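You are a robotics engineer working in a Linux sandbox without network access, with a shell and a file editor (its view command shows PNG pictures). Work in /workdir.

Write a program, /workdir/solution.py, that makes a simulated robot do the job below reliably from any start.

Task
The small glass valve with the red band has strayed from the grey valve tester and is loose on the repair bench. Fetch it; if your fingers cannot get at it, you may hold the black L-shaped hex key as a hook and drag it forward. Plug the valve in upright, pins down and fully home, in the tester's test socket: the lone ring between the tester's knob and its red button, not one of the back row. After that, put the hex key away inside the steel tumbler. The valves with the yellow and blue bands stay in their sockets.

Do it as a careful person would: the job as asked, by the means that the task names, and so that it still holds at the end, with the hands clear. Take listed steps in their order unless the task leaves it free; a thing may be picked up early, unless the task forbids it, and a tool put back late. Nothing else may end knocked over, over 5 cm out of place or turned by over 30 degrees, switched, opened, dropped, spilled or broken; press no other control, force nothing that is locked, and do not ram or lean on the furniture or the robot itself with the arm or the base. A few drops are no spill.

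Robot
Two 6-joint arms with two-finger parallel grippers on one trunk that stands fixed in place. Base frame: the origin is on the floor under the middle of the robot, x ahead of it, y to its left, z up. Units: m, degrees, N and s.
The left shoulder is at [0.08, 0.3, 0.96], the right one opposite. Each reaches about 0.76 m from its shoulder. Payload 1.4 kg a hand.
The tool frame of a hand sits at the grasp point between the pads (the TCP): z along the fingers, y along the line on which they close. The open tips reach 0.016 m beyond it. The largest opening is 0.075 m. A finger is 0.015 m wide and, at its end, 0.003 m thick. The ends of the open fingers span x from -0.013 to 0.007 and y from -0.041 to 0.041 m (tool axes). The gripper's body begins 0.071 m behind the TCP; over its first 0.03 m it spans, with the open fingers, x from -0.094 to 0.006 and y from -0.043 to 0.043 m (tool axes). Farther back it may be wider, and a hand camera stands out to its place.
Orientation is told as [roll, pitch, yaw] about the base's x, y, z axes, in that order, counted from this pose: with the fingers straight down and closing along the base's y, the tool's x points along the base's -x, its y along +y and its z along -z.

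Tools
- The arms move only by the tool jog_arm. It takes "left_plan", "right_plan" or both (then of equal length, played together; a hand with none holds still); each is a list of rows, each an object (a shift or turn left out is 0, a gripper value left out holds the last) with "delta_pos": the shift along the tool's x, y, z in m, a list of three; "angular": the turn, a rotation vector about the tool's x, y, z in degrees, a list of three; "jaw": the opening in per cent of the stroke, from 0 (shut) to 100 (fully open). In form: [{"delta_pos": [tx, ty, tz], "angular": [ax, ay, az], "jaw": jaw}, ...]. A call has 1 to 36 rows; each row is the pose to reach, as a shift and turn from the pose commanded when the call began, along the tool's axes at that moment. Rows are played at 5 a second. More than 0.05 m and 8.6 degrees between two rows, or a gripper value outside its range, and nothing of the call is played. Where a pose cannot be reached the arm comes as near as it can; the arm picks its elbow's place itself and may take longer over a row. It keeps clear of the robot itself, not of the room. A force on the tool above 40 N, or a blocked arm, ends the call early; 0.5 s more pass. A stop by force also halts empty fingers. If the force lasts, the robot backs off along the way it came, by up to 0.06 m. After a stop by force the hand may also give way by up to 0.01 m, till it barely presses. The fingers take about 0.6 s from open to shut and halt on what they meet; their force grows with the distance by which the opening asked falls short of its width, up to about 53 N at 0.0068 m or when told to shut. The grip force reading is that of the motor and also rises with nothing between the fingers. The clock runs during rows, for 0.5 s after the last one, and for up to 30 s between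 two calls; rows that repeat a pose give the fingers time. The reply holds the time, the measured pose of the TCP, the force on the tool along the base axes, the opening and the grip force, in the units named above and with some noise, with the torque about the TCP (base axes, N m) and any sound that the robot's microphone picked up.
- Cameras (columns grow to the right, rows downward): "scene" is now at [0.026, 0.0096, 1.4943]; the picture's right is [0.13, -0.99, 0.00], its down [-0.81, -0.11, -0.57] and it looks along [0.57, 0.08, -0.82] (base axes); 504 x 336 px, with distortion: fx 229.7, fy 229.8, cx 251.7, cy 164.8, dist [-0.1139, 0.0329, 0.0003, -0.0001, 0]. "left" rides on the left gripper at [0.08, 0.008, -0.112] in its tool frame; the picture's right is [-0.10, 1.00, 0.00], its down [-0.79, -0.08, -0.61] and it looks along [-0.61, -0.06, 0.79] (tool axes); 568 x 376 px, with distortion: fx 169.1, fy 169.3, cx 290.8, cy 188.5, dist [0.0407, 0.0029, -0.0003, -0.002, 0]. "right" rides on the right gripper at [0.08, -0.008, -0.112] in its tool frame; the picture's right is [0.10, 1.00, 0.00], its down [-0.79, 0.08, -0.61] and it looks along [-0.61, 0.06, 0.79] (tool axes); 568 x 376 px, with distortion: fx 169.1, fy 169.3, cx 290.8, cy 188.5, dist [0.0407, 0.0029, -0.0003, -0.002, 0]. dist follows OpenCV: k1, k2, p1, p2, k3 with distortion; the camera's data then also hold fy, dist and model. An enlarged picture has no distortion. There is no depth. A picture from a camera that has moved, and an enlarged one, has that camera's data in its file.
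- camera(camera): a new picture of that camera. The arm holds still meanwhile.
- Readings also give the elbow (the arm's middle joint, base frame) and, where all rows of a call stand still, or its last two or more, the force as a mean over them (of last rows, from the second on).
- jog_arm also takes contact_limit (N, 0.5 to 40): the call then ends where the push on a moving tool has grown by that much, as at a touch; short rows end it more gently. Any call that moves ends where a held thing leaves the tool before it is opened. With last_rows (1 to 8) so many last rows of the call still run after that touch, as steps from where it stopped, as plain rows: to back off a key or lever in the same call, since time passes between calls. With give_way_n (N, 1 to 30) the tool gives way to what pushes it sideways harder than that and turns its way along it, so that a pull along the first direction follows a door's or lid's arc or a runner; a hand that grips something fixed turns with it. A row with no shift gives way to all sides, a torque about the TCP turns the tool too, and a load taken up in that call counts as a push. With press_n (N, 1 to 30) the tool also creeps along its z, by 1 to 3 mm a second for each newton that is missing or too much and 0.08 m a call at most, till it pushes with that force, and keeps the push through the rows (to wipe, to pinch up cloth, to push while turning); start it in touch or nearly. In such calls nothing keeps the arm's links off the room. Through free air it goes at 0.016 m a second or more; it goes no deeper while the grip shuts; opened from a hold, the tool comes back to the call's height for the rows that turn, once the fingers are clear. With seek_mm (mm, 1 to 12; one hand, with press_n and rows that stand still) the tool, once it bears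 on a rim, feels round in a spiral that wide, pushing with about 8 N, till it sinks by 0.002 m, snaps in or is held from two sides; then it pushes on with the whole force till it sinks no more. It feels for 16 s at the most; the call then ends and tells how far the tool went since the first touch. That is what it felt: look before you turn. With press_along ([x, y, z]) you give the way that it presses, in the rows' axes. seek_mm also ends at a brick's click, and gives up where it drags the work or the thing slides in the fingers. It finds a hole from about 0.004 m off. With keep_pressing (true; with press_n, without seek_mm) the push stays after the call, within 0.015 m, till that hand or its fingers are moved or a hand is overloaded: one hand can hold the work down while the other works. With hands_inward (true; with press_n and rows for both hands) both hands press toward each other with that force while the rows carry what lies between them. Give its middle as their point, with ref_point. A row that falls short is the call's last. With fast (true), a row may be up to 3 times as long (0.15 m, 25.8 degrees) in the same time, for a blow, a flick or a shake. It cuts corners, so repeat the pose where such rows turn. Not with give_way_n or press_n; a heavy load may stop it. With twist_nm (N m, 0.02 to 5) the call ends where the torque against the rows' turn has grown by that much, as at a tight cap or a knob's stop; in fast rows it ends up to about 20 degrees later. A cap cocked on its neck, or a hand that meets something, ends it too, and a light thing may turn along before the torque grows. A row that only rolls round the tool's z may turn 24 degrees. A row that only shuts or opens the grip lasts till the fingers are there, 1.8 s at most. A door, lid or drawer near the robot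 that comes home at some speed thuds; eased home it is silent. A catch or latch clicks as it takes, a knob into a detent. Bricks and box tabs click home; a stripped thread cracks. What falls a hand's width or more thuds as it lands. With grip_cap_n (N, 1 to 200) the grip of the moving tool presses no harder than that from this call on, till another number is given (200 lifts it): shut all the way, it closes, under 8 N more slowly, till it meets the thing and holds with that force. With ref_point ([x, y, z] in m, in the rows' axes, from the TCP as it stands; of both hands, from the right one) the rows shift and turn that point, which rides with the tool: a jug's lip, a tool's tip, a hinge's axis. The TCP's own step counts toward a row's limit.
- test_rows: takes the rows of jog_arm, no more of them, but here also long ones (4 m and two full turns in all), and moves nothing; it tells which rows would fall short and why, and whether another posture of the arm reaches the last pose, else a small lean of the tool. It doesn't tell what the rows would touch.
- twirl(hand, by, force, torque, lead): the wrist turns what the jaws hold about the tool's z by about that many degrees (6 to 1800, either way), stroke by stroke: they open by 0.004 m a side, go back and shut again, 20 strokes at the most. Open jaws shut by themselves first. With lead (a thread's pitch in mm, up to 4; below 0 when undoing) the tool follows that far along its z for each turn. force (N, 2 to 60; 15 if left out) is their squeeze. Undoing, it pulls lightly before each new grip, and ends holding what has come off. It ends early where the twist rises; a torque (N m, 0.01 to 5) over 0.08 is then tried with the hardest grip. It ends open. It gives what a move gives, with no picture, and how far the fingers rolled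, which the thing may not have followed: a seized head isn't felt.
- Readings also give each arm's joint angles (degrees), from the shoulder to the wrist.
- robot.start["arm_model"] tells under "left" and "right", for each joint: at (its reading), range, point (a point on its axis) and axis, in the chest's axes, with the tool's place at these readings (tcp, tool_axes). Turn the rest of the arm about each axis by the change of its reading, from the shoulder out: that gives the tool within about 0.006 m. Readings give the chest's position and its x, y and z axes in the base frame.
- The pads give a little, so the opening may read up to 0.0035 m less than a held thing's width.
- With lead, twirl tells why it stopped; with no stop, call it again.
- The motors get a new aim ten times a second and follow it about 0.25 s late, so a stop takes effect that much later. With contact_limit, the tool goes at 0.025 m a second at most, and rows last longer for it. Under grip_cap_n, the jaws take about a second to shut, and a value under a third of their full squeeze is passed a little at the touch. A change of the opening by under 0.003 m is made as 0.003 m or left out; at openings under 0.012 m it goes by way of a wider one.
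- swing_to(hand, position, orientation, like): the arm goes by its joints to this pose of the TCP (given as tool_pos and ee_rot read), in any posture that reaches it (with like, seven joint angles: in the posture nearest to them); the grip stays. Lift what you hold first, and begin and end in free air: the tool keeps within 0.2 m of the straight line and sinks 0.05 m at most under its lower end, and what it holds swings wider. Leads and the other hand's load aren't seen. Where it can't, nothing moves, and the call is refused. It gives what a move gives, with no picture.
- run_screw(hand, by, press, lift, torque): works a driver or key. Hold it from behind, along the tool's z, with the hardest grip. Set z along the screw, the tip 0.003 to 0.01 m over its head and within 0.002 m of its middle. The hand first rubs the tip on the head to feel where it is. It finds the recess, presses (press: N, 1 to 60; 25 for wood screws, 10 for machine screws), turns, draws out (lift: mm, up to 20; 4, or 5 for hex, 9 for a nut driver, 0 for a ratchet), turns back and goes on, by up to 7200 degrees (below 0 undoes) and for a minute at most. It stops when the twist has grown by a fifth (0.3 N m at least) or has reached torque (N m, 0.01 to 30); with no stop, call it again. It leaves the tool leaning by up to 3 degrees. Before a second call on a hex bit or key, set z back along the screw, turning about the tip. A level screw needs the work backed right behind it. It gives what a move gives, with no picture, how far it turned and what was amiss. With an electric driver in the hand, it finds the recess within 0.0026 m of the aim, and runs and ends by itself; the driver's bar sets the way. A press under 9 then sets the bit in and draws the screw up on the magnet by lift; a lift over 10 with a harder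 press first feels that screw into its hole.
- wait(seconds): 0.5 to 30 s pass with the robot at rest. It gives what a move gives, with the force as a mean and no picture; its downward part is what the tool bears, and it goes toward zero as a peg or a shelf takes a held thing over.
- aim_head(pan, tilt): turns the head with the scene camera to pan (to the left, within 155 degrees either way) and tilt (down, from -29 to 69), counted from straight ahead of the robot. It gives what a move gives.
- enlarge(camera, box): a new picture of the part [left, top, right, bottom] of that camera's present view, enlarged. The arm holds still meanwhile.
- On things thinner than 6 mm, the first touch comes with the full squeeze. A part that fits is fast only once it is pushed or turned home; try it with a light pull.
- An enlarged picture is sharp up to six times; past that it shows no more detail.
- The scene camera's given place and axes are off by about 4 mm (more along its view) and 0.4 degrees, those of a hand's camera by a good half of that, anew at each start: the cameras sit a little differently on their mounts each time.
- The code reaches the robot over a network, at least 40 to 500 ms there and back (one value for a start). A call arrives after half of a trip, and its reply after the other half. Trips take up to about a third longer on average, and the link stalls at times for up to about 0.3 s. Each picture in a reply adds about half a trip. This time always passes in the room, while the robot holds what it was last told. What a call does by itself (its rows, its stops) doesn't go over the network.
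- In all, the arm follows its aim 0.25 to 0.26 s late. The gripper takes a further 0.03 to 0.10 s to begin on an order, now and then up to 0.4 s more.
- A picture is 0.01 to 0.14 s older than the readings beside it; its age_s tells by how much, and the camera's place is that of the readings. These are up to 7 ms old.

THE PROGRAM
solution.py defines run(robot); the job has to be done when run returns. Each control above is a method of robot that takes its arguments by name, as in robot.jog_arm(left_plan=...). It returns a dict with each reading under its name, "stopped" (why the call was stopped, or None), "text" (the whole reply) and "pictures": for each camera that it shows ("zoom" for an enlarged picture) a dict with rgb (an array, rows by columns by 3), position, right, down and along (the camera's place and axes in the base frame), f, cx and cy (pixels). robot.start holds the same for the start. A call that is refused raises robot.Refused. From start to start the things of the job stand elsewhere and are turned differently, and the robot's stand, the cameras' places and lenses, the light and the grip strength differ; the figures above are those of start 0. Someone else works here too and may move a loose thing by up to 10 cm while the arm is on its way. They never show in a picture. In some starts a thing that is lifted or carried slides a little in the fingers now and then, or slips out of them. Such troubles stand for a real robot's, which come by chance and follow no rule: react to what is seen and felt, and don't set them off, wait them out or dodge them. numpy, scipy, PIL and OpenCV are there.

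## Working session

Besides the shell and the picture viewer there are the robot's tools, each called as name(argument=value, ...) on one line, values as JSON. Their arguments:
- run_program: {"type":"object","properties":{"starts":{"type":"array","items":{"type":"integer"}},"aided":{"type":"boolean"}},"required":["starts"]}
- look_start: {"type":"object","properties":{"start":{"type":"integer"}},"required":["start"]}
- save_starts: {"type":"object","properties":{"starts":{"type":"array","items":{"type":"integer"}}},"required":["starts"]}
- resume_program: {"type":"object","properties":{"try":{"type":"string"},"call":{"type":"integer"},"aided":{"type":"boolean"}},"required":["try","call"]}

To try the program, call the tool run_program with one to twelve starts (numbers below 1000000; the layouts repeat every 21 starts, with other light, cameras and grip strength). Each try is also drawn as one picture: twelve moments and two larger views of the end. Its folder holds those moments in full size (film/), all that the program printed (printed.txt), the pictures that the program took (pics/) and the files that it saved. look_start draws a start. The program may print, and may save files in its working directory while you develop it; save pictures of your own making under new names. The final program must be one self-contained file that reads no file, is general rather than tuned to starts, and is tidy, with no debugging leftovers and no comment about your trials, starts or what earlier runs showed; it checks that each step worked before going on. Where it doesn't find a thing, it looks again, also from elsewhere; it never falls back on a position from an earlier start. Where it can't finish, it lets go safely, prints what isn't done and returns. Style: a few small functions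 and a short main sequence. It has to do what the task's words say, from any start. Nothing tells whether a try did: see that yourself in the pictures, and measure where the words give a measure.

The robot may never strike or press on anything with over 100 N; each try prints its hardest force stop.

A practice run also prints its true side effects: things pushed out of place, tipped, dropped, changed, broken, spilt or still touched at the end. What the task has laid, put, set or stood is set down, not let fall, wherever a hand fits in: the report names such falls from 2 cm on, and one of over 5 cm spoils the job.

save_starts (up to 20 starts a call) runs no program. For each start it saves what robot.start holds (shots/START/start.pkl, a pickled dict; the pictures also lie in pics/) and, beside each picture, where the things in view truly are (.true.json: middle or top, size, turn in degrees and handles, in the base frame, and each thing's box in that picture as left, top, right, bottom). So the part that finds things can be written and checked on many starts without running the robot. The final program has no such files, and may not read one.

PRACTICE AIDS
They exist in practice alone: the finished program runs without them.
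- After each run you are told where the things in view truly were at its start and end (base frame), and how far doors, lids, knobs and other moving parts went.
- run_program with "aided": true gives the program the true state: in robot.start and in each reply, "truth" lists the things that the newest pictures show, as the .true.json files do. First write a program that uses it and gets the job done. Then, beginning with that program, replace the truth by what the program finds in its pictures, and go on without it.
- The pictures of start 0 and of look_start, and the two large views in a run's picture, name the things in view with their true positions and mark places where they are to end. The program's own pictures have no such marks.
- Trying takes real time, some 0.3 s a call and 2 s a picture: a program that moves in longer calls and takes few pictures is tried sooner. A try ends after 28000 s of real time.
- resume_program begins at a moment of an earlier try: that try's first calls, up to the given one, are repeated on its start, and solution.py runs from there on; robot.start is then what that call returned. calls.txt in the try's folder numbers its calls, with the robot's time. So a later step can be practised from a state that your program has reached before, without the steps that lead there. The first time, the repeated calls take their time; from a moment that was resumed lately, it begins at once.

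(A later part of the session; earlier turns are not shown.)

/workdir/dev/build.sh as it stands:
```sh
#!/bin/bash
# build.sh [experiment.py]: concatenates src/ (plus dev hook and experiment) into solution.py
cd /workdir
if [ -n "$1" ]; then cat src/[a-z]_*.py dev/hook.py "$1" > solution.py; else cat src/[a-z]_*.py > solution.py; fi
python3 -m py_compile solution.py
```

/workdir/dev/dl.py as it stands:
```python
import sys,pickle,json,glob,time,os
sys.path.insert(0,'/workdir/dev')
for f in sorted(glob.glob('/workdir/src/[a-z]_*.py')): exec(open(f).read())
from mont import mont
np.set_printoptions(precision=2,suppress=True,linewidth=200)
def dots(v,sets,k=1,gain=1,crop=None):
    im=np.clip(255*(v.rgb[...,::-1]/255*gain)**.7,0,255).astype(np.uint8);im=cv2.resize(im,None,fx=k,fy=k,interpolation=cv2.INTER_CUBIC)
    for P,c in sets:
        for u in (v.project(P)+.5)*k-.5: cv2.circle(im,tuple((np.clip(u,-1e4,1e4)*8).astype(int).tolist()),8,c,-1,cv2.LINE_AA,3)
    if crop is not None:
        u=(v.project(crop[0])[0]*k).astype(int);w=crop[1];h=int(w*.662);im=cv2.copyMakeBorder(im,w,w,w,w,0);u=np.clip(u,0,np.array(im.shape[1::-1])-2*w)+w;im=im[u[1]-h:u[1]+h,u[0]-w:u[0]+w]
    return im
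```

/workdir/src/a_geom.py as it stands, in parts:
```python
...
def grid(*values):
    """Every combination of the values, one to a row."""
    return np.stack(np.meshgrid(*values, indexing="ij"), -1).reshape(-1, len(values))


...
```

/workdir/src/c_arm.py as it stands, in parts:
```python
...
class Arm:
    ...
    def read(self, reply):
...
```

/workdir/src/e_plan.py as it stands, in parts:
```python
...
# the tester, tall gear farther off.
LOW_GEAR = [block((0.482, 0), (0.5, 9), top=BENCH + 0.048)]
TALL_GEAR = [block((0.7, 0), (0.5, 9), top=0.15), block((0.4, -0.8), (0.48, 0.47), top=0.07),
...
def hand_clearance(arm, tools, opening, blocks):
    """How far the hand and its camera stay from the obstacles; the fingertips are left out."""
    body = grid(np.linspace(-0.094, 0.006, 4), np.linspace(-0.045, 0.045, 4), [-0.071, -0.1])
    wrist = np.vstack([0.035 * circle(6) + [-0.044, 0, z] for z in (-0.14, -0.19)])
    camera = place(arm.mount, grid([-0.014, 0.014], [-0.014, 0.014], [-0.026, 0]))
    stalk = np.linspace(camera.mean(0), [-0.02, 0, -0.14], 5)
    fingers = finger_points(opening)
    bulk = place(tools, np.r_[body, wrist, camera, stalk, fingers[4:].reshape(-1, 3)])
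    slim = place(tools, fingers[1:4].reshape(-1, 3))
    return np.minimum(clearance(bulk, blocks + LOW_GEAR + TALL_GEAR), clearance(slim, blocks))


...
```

```bash
cd /workdir; cat src/f_things.py src/g_job.py; cat dev/hook.py dev/x0.py
```

```text
# ---------------------------------------------------------------- how the things are handled

@dataclass
class Thing:
    name: str
    spot: object                    # finds its pose in a view
    confirm: object                 # checks that pose from the hand, just before the grasp
    body: np.ndarray                # points that outline it
    spins: np.ndarray               # turns that leave it looking the same
    holds: Choices                  # tool poses in its frame
    final: np.ndarray               # which of the holds will do at its target
    rests: Choices                  # where it may be put down between two holds
    gape: float                     # the jaws' opening on the way to it
    width: tuple                    # between these readings the jaws hold it

    def starts(self, at):
        """Poses in which it may be gripped: the shutting jaws turn a lying valve into line."""
        skews = np.arange(-45, 46, 15) if self is VALVE and at[2, 2] < 0.5 else np.zeros(1)
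        return Choices(pivot(place(at, VALVE_GRIP), np.outer(skews, Z)) @ at, -(skews / 30) ** 2)


def on_bare_bench(height, flips):
    """Poses of a thing that lies, turned any way, on the strip of bench in front of the tester."""
    y, turn, flip = grid(np.arange(-0.15, 0.3, 0.1), np.arange(0, 360, 30), flips).T
    return lying(np.outer(y, Y) + [-0.11, 0, BENCH + height], turn, flip)


def the_valve():
    """Held from over its top it can be plugged in. The other holds serve to turn it round on the
    bench if it has fallen over."""
    leans = np.r_[grid(np.arange(25, 100, 4), [0]), grid([110, 125, 138, 150], [0]),
                  grid(np.arange(40, 111, 14), [180])]
    lean, roll = np.repeat(leans, 2, axis=0).T
    depth = np.tile([0, 0.009], len(leans))
    holds = pointing(VALVE_GRIP, 0, lean, roll) @ pose(shift=np.outer(-depth, Z))
    rests = np.r_[pose(shift=grid([-0.035, 0.045], [0.045, 0.13], [0])),
                  on_bare_bench(0.015, [0]) @ about(Y, -10) @ pose(shift=-0.033 * Z)]
    merits = -60 * depth - np.minimum(np.abs(lean - 45) / 25, 1.5) - roll / 180
    return Thing("valve", spot_valve, confirm_valve, body=np.array([0 * Z, 0.066 * Z]),
                 spins=about(Z, np.arange(0, 360, 6)), holds=Choices(holds, merits),
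                 final=roll == 0, rests=Choices(rests, 1.5 * (rests[:, 2, 2] - 1)),
                 gape=0.055, width=(0.015, 0.025))


def the_key():
    """Pinched near the tip of its long arm, with the fingers slanting toward the bend, it can be
    turned on end. Pinched elsewhere, it can at least be laid down in a better place."""
    pinches = np.r_[grid([KEY_LONG - 0.01], [0], [0], [0, 10, 20, 30]),
                    grid([0.02, KEY_LONG / 2, KEY_LONG - 0.02], [0], [0, 180], [-40, -20, 0]),
                    grid([0], [0.02], [90, 270], [-40, -20, 0])]
    along, across, heading, slant = np.repeat(pinches, 6, axis=0).T
    flip, tilt = np.tile(grid([0, 180], [-12, 0, 12]), (len(pinches), 1)).T
    hands = about(X, tilt) @ pointing([0, 0, 0], 0, -slant)
    corners = place(hands, finger_points(0)[0, [0, 2]])
    lowest = corners[np.arange(len(hands)), np.argmin(corners[..., 2], axis=1)]
    spots = pose(np.outer(heading, Z), np.c_[along, across, 0 * along]) @ about(X, flip)
    holds = inverse(lying([0, 0, 0], 0)) @ spots @ pose(shift=-KEY_HALF * Z - lowest) @ hands
    merits = -100 * across - np.abs(tilt) / 6
    rests = on_bare_bench(KEY_HALF, [0, 180]) @ pose(shift=-KEY_BODY.max(0) / 2)
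    return Thing("key", spot_key, confirm_key, body=KEY_BODY, spins=np.eye(4)[None],
                 holds=Choices(holds, merits), final=along > KEY_LONG - 0.015,
                 rests=Choices(rests, np.zeros(len(rests))), gape=0.021, width=(0.002, 0.008))


def inside(tumbler):
    """Poses of the key on end in the tumbler, with its bend just over the floor."""
    spin, tilt, height = grid(np.arange(0, 360, 10), [-12, 0, 12], [0.005, 0.01, 0.015]).T
    middles = tumbler[:3, 3] * [1, 1, 0] + np.outer(TUMBLER_FLOOR + height, Z)
    poses = pose(np.outer(spin, Z), middles) @ about(Y, tilt) @ pose(shift=-KEY_SHORT / 2 * Y)
    return Choices(poses, -np.abs(tilt) / 24 - 200 * height)


VALVE, KEY = the_valve(), the_key()
SEATED = pose(shift=-0.005 * Z)     # the valve, fully home in the test socket


# ---------------------------------------------------------------- the robot at the bench

def park(arm):
    """Fold the arm up, out of the scene camera's view."""
    side, pan = (1 if arm.side == "left" else -1), arm.robot.start["head pan, tilt"][0]
    joints = np.array([arm.chain.leftward * side * max(side * pan + 60, 30), -30, 120, 30, 90, 0])
    if np.abs(joints - arm.commanded).max() > 1:
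        travel(arm, joints)


def find_tester(robot):
    """The tester's pose in the base frame."""
    camera, (pan, tilt) = Camera(robot, "scene", camera_pose), robot.start["head pan, tilt"]
    for turn, nod in ((0, 0), (15, -8), (-15, -8), (45, 0), (-45, 0)):
        if turn:
            robot.aim_head(pan=pan + turn, tilt=tilt + nod)
        rough = guess_tester(camera.look())
        if rough is not None:
            tester = locate_tester(camera.zoom(place(rough, 0.05 * X), 0.46), rough)
            if tester is not None:
                return tester
    raise Trouble("the tester is not in sight")


def calibrate(arm):
    """Learn the arm's errors from several views of the tester."""
    joints, good = lookouts(arm), 0
    marks = np.array([middle for middle, _ in MARKS.values()])
    for lookout in spread_out(joints[in_sight(arm, joints, marks).sum(-1) >= 4], 14):
        travel(arm, lookout)
        arm.look()
        good += len(arm.marks_seen) >= 3
        if good == 6:
            arm.calibrated = True
            return
    raise Trouble(f"the {arm.side} hand's camera does not find the tester")


class Workplace:
    """The calibrated arms, the scene camera and the tumbler that stands in the way."""

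    def __init__(self, robot):
        self.robot, arms = robot, [Arm(robot, side) for side in ("left", "right")]
        for arm in arms:
            arm.go(arm.chain.solve(pose(shift=0.16 * Z) @ arm.tool(), arm.joints)[0])
            park(arm)
        base = inverse(find_tester(robot))
        self.scene = Camera(robot, "scene", lambda picture: base @ camera_pose(picture))
        for arm in arms:
            arm.base = base
        self.arms = [arm for arm in arms if len(lookouts(arm)) > 50]
        self.fittings, self.close_up, self.doubted = list(FITTINGS), None, []
        self.tumbler = self.find("tumbler", spot_tumbler)

    def blocks(self):
        tumbler = block(self.tumbler[:2, 3], (0, 0), TUMBLER_RADIUS, TUMBLER_RIM, TUMBLER_BORE)
        return [*self.fittings, tumbler]

    def get_ready(self, arm):
        for other in self.arms:
            if other is not arm:
                park(other)
        if not arm.calibrated:
            calibrate(arm)

    def scene_views(self):
        for arm in self.arms:
            park(arm)
        self.scene.look()
        for y in (0.24, -0.14, 0.44, -0.36):
            yield self.scene, self.scene.zoom(np.array([0, y, BENCH]), 0.52)

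    def hand_views(self):
        for arm in self.arms:
            self.get_ready(arm)
            for lookout in survey(arm, 12):
                travel(arm, lookout)
                yield arm.camera, arm.look()

    def find(self, name, spot):
        """Where a thing is. Places where a hand has found nothing wait for the next search."""
        for views in (self.scene_views(), self.hand_views()):
            for camera, view in views:
                at = spot(camera, view)
                if at is not None and all(size(at[:3, 3] - p) > 0.015 for p in self.doubted):
                    self.close_up = camera.close_up
                    return at
        self.doubted.clear()
        raise Trouble(f"the {name} is nowhere to be seen")


# ---------------------------------------------------------------- picking up and putting down

HOVER = 0.05                        # the hand takes its last look from this far over its goal


def check_grip(arm):
    if not arm.thing.width[0] < arm.opening < arm.thing.width[1]:
        raise Trouble(f"the {arm.thing.name} is not in the fingers")


def grasp(arm, thing, tool, hold):
    joints = arm.reach(tool)
    over = arm.column(joints, HOVER)[-1]
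    if size(gap(arm.tool(), tool)[:3]) > HOVER + 0.03:
        travel(arm, over)
    arm.go(over)
    if place(tool, finger_points(0)[0])[:, 2].min() < BENCH + 0.001:
        arm.touch(joints)
    else:
        arm.settle(joints - 2 * SHOULDER_DOWN)
        arm.lower(joints)
    arm.set_jaws(0)
    off = gap(np.eye(4), inverse(tool) @ arm.tool())       # the jaws themselves centre the thing
    arm.thing, arm.hold = thing, hold @ pose(off[4] * Y, off[:3] * [1, 0, 1])
    check_grip(arm)


def release(arm):
    gape, arm.thing = arm.thing.gape, None
    arm.set_jaws(gape)
    arm.rise(0.07)


def put_down(work, arm, places):
    joints = arm.reach(best_tool(arm, arm.thing, places, arm.hold, work.blocks()))
    travel(arm, arm.column(joints, 0.03)[-1], work.blocks())
    arm.touch(joints)
    release(arm)


def pick_up(work, arm, thing, planned, hold):
    """Take a last look and lift the thing. If it has moved meanwhile, return its new pose."""
    arm.set_jaws(thing.gape)
    tool = best_tool(arm, thing, thing.starts(planned), hold, work.blocks())
    travel(arm, arm.column(arm.reach(tool), HOVER)[-1])
    arm.look()
    seen = thing.confirm(arm, planned)
    at = work.find(thing.name, thing.spot) if seen is None else seen
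    if size(place(at, thing.body) - place(planned, thing.body)).max() > 0.012:
        return at
    work.get_ready(arm)
    try:
        grasp(arm, thing, best_tool(arm, thing, thing.starts(at), hold, work.blocks()), hold)
    except Trouble:
        thing.holds.shun(hold, 2.5)
        if seen is None:
            work.doubted.append(at[:3, 3])
        raise
    arm.rise(0.06)
    check_grip(arm)
    return None


def fetch(work, thing, targets):
    """Get a thing into a hand that can take it to one of the targets; returns that arm."""
    at = None
    for _ in range(10):
        at = work.find(thing.name, thing.spot) if at is None else at
        arm, hold, rest = plan(work.arms, thing, at, targets, work.blocks(), work.close_up)
        was_calibrated = arm.calibrated
        work.get_ready(arm)
        if was_calibrated:
            at = pick_up(work, arm, thing, at, hold)
        if arm.thing and rest is None:
            return arm
        if arm.thing:
            put_down(work, arm, Choices.only(rest))
    raise Trouble(f"the {thing.name} could not be picked up")


# ---------------------------------------------------------------- the job

def measure_valve(work, arm, expected, doubt):
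    """The valve's pose at the socket, from the hand's camera and the scene camera together."""
    arm.look()
    work.scene.look()
    views = [arm.correct(arm.camera.zoom(0.02 * Z, 0.15)), work.scene.zoom(0.02 * Z, 0.15)]
    valve, shares = trace_band([on_socket(view) for view in views], expected, doubt)
    if shares.max() < 0.5:
        raise Trouble("the valve is not seen at the socket")
    return valve


def line_up(work, arm):
    """Hold the valve upright just over the socket; returns the tool's pose for it to be home."""
    for _ in range(4):
        home = best_tool(arm, VALVE, Choices.only(SEATED), arm.hold, work.blocks())
        arm.settle(arm.reach(pose(shift=0.02 * Z) @ home))
        check_grip(arm)
        upright, expected = home @ inverse(arm.hold), arm.held()
        valve = measure_valve(work, arm, expected, [1, 3, 0.01, 0.004, 0.002, 0.004])
        arm.hold = inverse(valve) @ arm.tool()
        if size(place(valve, VALVE.body) - place(expected, VALVE.body)).max() < 0.0025:
            break
    return upright @ arm.hold


def push_home(arm, home):
    """Set the valve on the socket and push ever harder, till it has snapped in; then once more."""
    arm.sounds = ""
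    outward = unit((home[:3, 3] - arm.shoulder()) * [1, 1, 0])      # a sinking hand drifts inward
    arm.touch(arm.reach(pose(shift=0.007 * Z + 0.001 * outward) @ home))
    if arm.held()[2, 3] < -0.002:   # it sank unresisted, so the pins have yet to find their holes
        arm.settle(arm.reach(pose(shift=0.002 * Z) @ home))
    for force in (14, 20, 25, 30, 36):
        arm.push(arm.reach(home), force)
        if "snap" in arm.sounds:
            arm.push(arm.reach(home), force)
            break
    arm.relax()
    return "snap" in arm.sounds


def plug_valve(work):
    arm = fetch(work, VALVE, Choices.only(SEATED))
    over = best_tool(arm, VALVE, Choices.only(pose(shift=0.025 * Z)), arm.hold, work.blocks())
    travel(arm, arm.reach(over), work.blocks())
    for _ in range(6):
        home = line_up(work, arm)
        if push_home(arm, home):
            break
        arm.lift(3)
    else:
        raise Trouble("the valve does not snap into the socket")
    seated = home @ inverse(arm.hold)
    release(arm)
    valve = measure_valve(work, arm, seated, [2, 2, 0.01, 0.0005, 0.0005, 0.004])
    if valve[2, 3] > SEATED[2, 3] + 0.003:
        raise Trouble("the valve does not sit fully home")
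    work.fittings.append(block((0, 0), radius=0.013, top=0.062))


def tumbler_has_moved(work):
    """Look at the tumbler once more; it is taken to be where it was unless it shows elsewhere."""
    work.scene.look()
    known, seen = work.tumbler, spot_tumbler(work.scene, work.scene.zoom(work.tumbler[:3, 3], 0.45))
    work.tumbler = known if seen is None else seen
    return size(gap(known, work.tumbler)[:3]) > 0.008


def stow_key(work):
    work.tumbler = work.find("tumbler", spot_tumbler)
    arm = fetch(work, KEY, inside(work.tumbler))
    for _ in range(4):
        joints = arm.reach(best_tool(arm, KEY, inside(work.tumbler), arm.hold, work.blocks()))
        travel(arm, joints - 12 * SHOULDER_DOWN, work.blocks())
        arm.settle(joints - 12 * SHOULDER_DOWN)
        check_grip(arm)
        if tumbler_has_moved(work):
            continue
        arm.lower(joints)
        if not tumbler_has_moved(work):
            break
        arm.lift(12)
    else:
        raise Trouble("the tumbler does not stay in place")
    check_grip(arm)
    release(arm)
    for camera, view in work.scene_views():
        if spot_key(camera, view) is not None:
            raise Trouble("the key lies on the bench")


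def let_go(work):
    """Set down what a hand still holds and take the hands out of the way."""
    for arm in work.arms:
        if arm.thing:
            arm.thing.holds.shun(arm.hold, 0.7)
            with suppress(Trouble):
                check_grip(arm)
                put_down(work, arm, arm.thing.rests)
        if arm.thing:
            release(arm)
        park(arm)


def persist(step, work):
    for _ in range(12):
        try:
            let_go(work)
            return step(work)
        except (Trouble, work.robot.Refused) as trouble:
            print(f"A try went wrong: {trouble}.")
    let_go(work)
    raise Trouble("every try went wrong")


def run(robot):
    steps = {plug_valve: "plugging the valve in", stow_key: "putting the key away"}
    try:
        work = Workplace(robot)
        for step in list(steps):
            persist(step, work)
            del steps[step]
    except (Trouble, robot.Refused) as trouble:
        print(f"Not done: {' and '.join(steps.values())}, as {trouble}.")

# ---- dev only
import pickle, time
np.set_printoptions(precision=2,suppress=True,linewidth=220)
class Spy:
    def __init__(s,r): s.r=r;s.log=[];s.start=r.start;s.Refused=r.Refused;s.notes=[];s.truth=r.start.get('truth')
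    def __getattr__(s,n):
        def f(**k):
            r=getattr(s.r,n)(**k);s.log.append((n,k,r));s.last=r
            if r.get('truth'): s.truth=r['truth']
            return r
        return f
    def keep(s,tag,**k): s.notes.append((tag,len(s.log),k))
    def save(s): pickle.dump((s.start,s.log,s.notes),open('log.pkl','wb'))
experiment=main=run
def run(robot):
    spy=Spy(robot)
    try: experiment(spy)
    finally: spy.save()
```

```bash
cd /workdir; cat dev/t39.py; cat dev/t33.py
```

```text
# valve plans with random arm errors: t39.py starts
exec(open('/workdir/dev/t7.py').read().split("if __name__")[0])
rng=np.random.default_rng(0)
for s in map(int,sys.argv[1:]):
    r,arms,T,S=layout(s);arms=[a for a in arms if len(lookouts(a))>50];I=inverse(S);o=[]
    tum=pose(shift=place(I,np.array([T['steel tumbler']['centre']]))[0]*[1,1,0]+TUMBLER_RIM*Z) if 'steel tumbler' in T else pose(shift=[-.1,-.15,TUMBLER_RIM])
    blocks=FITTINGS+[block(tum[:2,3],radius=TUMBLER_RADIUS,top=TUMBLER_RIM,hollow=.031)]
    for k in range(3):
        for a in arms: a.errors=np.r_[rng.normal(size=6)*[.7,.7,.9,2.5,1,1.5],rng.normal(size=3)*.7,rng.normal(size=3)*.004,np.zeros(6)]*(k>0)
        a,h,rest=plan(arms,VALVE,pose(shift=[.074,.26,BENCH]),Choices.only(SEATED),blocks,None)
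        try: e=a.chain.leeway(a.reach(best_tool(a,VALVE,Choices.only(pose(shift=.025*Z) if rest is None else rest),h,blocks)))
        except Trouble: e=-99
        o.append('%s lean%.0f %s lee%.0f'%(a.side[0],np.degrees(np.arccos(-h[2,2])),'direct' if rest is None else 'relay',e))
    print(s,' | '.join(o),flush=True)
# coverage of keys near the holder/tester: t33.py N seed starts...
exec(open('/workdir/dev/t7.py').read().split("if __name__")[0])
if os.environ.get('PRE'): exec(os.environ['PRE'])
BASE=[block((.0165,.305),(.0465,.077),top=BENCH+.008),block((.05,-.04),(.09,.213),top=BENCH+.003)]
TEST=[block((.05,-.04),(.106,.2))]
def clutter(view,key):
    cells=place(key,grid([0],*(np.arange(-.03,a+.03,.003) for a in(KEY_SHORT,KEY_LONG))))
    return [block(c,radius=.0015,top=BENCH+.008) for c in cells[clearance(cells[:,None],BASE+TEST)<0]]
N=int(sys.argv[1]);L=np.r_[np.linspace(KEY_SHORT*Y,0*Z,8),np.linspace(0*Z,KEY_LONG*Z,20)];ims=[]
for s in map(int,sys.argv[3:]):
    rng=np.random.default_rng(int(sys.argv[2]))
    r,arms,T,S=layout(s);arms=[a for a in arms if len(lookouts(a))>50];out=[]
    im=np.full((330,560,3),255,np.uint8);px=lambda p:tuple(int(v) for v in((.46-p[1])*1200,(.11-p[0])*1200))
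    for b in BASE+TEST: cv2.rectangle(im,px((b[0]-b[2],b[1]-b[3])),px((b[0]+b[2],b[1]+b[3])),(200,200,200),-1)
    blocks=FITTINGS+[block((0,0),radius=.013,top=.062)]
    while len(out)<N:
        at=lying([rng.uniform(-.1,.0),rng.uniform(.08,.42),BENCH+KEY_HALF],rng.uniform(0,360),180*rng.integers(2))@pose(shift=-KEY_BODY.max(0)/2)
        c=clearance(place(at,L),BASE+TEST)
        if not .003<c<.014: continue
        m=np.array([options(a,KEY,KEY.starts(at),KEY.holds,blocks+clutter(0,at))[1][0,0] for a in arms]);best=m.max();out.append(best)
        if best<-9: cv2.polylines(im,[np.array([px(p) for p in place(at,KEY_BODY)])],False,(0,0,255) if np.isinf(best) else (0,160,255),2)
    out=np.array(out);print(s,'inf',np.isinf(out).sum(),'<-12',(out<-12).sum(),'<-7',(out<-7).sum(),'of',N,flush=True);ims.append(im)
cv2.imwrite('/workdir/dev/v.png',np.hstack(ims))
```

```bash
cd /workdir
dev/build.sh dev/x0.py; (time python3 dev/t39.py 1 3 8 11 13 4) 2>&1 | tail -12; python3 dev/t33.py 80 1 18 4 11
python3 - <<'E'
import re
p='/workdir/src/e_plan.py';s=open(p).read()
old='''    body = grid(np.linspace(-0.094, 0.006, 4), np.linspace(-0.045, 0.045, 4), [-0.071, -0.1])
'''
new='''    body = grid(np.linspace(-0.094, 0.006, 4), np.linspace(-0.045, 0.045, 4), [-0.071, -0.1])
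    body[:8:2, 2] = -0.057                  # the fingers' rail slants forward on this side
'''
assert old in s
open(p,'w').write(s.replace(old,new))
E
dev/build.sh dev/x0.py; echo; python3 dev/t39.py 1 3 8 11 13 4; python3 dev/t33.py 80 1 18 4 11
```

```text
1 l lean49 direct lee32 | l lean45 direct lee20 | l lean45 direct lee20
3 l lean49 direct lee18 | l lean49 direct lee18 | l lean49 direct lee17
8 l lean45 direct lee31 | l lean45 direct lee31 | l lean49 direct lee41
11 l lean53 relay lee20 | l lean57 relay lee27 | l lean53 relay lee19
13 l lean53 direct lee14 | l lean53 direct lee13 | l lean53 direct lee8
4 l lean45 direct lee62 | l lean45 direct lee62 | l lean41 direct lee63

real	0m37.707s
user	0m35.561s
sys	0m1.754s
18 inf 3 <-12 3 <-7 7 of 80
4 inf 3 <-12 4 <-7 7 of 80
11 inf 4 <-12 6 <-7 8 of 80

1 l lean49 direct lee32 | l lean45 direct lee20 | l lean45 direct lee20
3 l lean49 direct lee18 | l lean49 direct lee18 | l lean49 direct lee17
8 l lean45 direct lee31 | l lean45 direct lee31 | l lean49 direct lee41
11 l lean53 relay lee20 | l lean57 relay lee27 | l lean53 relay lee19
13 l lean53 direct lee14 | l lean53 direct lee13 | l lean53 direct lee8
4 l lean45 direct lee62 | l lean45 direct lee62 | l lean41 direct lee63
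18 inf 3 <-12 3 <-7 7 of 80
4 inf 3 <-12 4 <-7 7 of 80
11 inf 4 <-12 6 <-7 8 of 80
```

```bash
cd /workdir; cat dev/t36.py; grep -n -i "went wrong" runs/035_start107/printed.txt; python3 dev/rp.py runs/035_start107 2>&1 | grep -v -E "^[0-9]+ (key|tum|body|cal) " | tail -30
```

```text
# modelled room at given calls: t36.py RUN side calls...
exec(open('/workdir/dev/vw.py').read())
d='/workdir/runs/'+sys.argv[1];start,log,_=pickle.load(open(d+'/log.pkl','rb'));side=sys.argv[2]
for call in map(int,sys.argv[3:]):
    for i,tag,v,tr,a in walk(d):
        if i>call+2: break
        if a is not None and a.side==side: errs,base=a.errors.copy(),a.base
    r=_R();r.start=start;a=Arm(r,side);a.errors,a.base=errs,base;a.read(log[call-1][2]);T=a.tool()
    print(call,'tcp',mm(T[:3,3]),'x',T[:3,0],'y',T[:3,1],'z',T[:3,2])
    body=grid(np.linspace(-0.094,0.006,4),np.linspace(-0.045,0.045,4),[-0.071,-0.1]);cam=place(a.mount,grid([-0.014,0.014],[-0.014,0.014],[-0.026,0]))
    for n,P in dict(body=body,cam=cam,fing=finger_points(a.opening)[1:].reshape(-1,3)).items():
        W=place(T,P);c=clearance(W[:,None],FLOORS+FITTINGS);j=np.argmin(c);print('  ',n,mm(c[j]),mm(W[j]),mm(P[j]))
    L=a.chain.links(a.joints+a.errors[:6]);print('   joints at',mm(place(a.mounting(a.errors),np.array([place(L[k],a.chain.points[k]) for k in range(6)]))).round().tolist())
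1:A try went wrong: the key is not in the fingers.
```

```bash
cd /workdir; sed -i 's/LOW_GEAR = \[block((0.482, 0), (0.5, 9), top=BENCH + 0.048)\]/LOW_GEAR = [block((0.478, 0), (0.5, 9), top=BENCH + 0.048)]/' src/e_plan.py; grep -n "^LOW_GEAR" src/e_plan.py; dev/build.sh dev/x0.py; python3 dev/t39.py 1 3 11 13 4; python3 dev/t33.py 80 1 18 4 11; cat runs/035_start107/calls.txt | cut -c1-150 | tail -60 | head -5
```

```text
14:LOW_GEAR = [block((0.478, 0), (0.5, 9), top=BENCH + 0.048)]
1 l lean49 direct lee32 | l lean45 direct lee20 | l lean45 direct lee20
3 l lean49 direct lee18 | l lean49 direct lee18 | l lean49 direct lee17
11 l lean53 relay lee20 | l lean53 relay lee24 | l lean53 relay lee22
13 l lean53 direct lee14 | l lean53 direct lee9 | l lean53 direct lee12
4 l lean45 direct lee62 | l lean45 direct lee62 | l lean45 direct lee63
18 inf 5 <-12 5 <-7 7 of 80
4 inf 5 <-12 6 <-7 7 of 80
11 inf 5 <-12 7 <-7 8 of 80
66 106.4 s enlarge
67 111.5 s jog_arm
68 111.6 s camera
69 112.2 s enlarge
70 118.0 s jog_arm
```

```bash
cd /workdir; sed -i 's/LOW_GEAR = \[block((0.478, 0)/LOW_GEAR = [block((0.482, 0)/' src/e_plan.py; grep -n "^LOW_GEAR" src/e_plan.py; dev/build.sh dev/x0.py; rm -rf dev/src036; cp -r src dev/src036
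```

```text
14:LOW_GEAR = [block((0.482, 0), (0.5, 9), top=BENCH + 0.048)]
```

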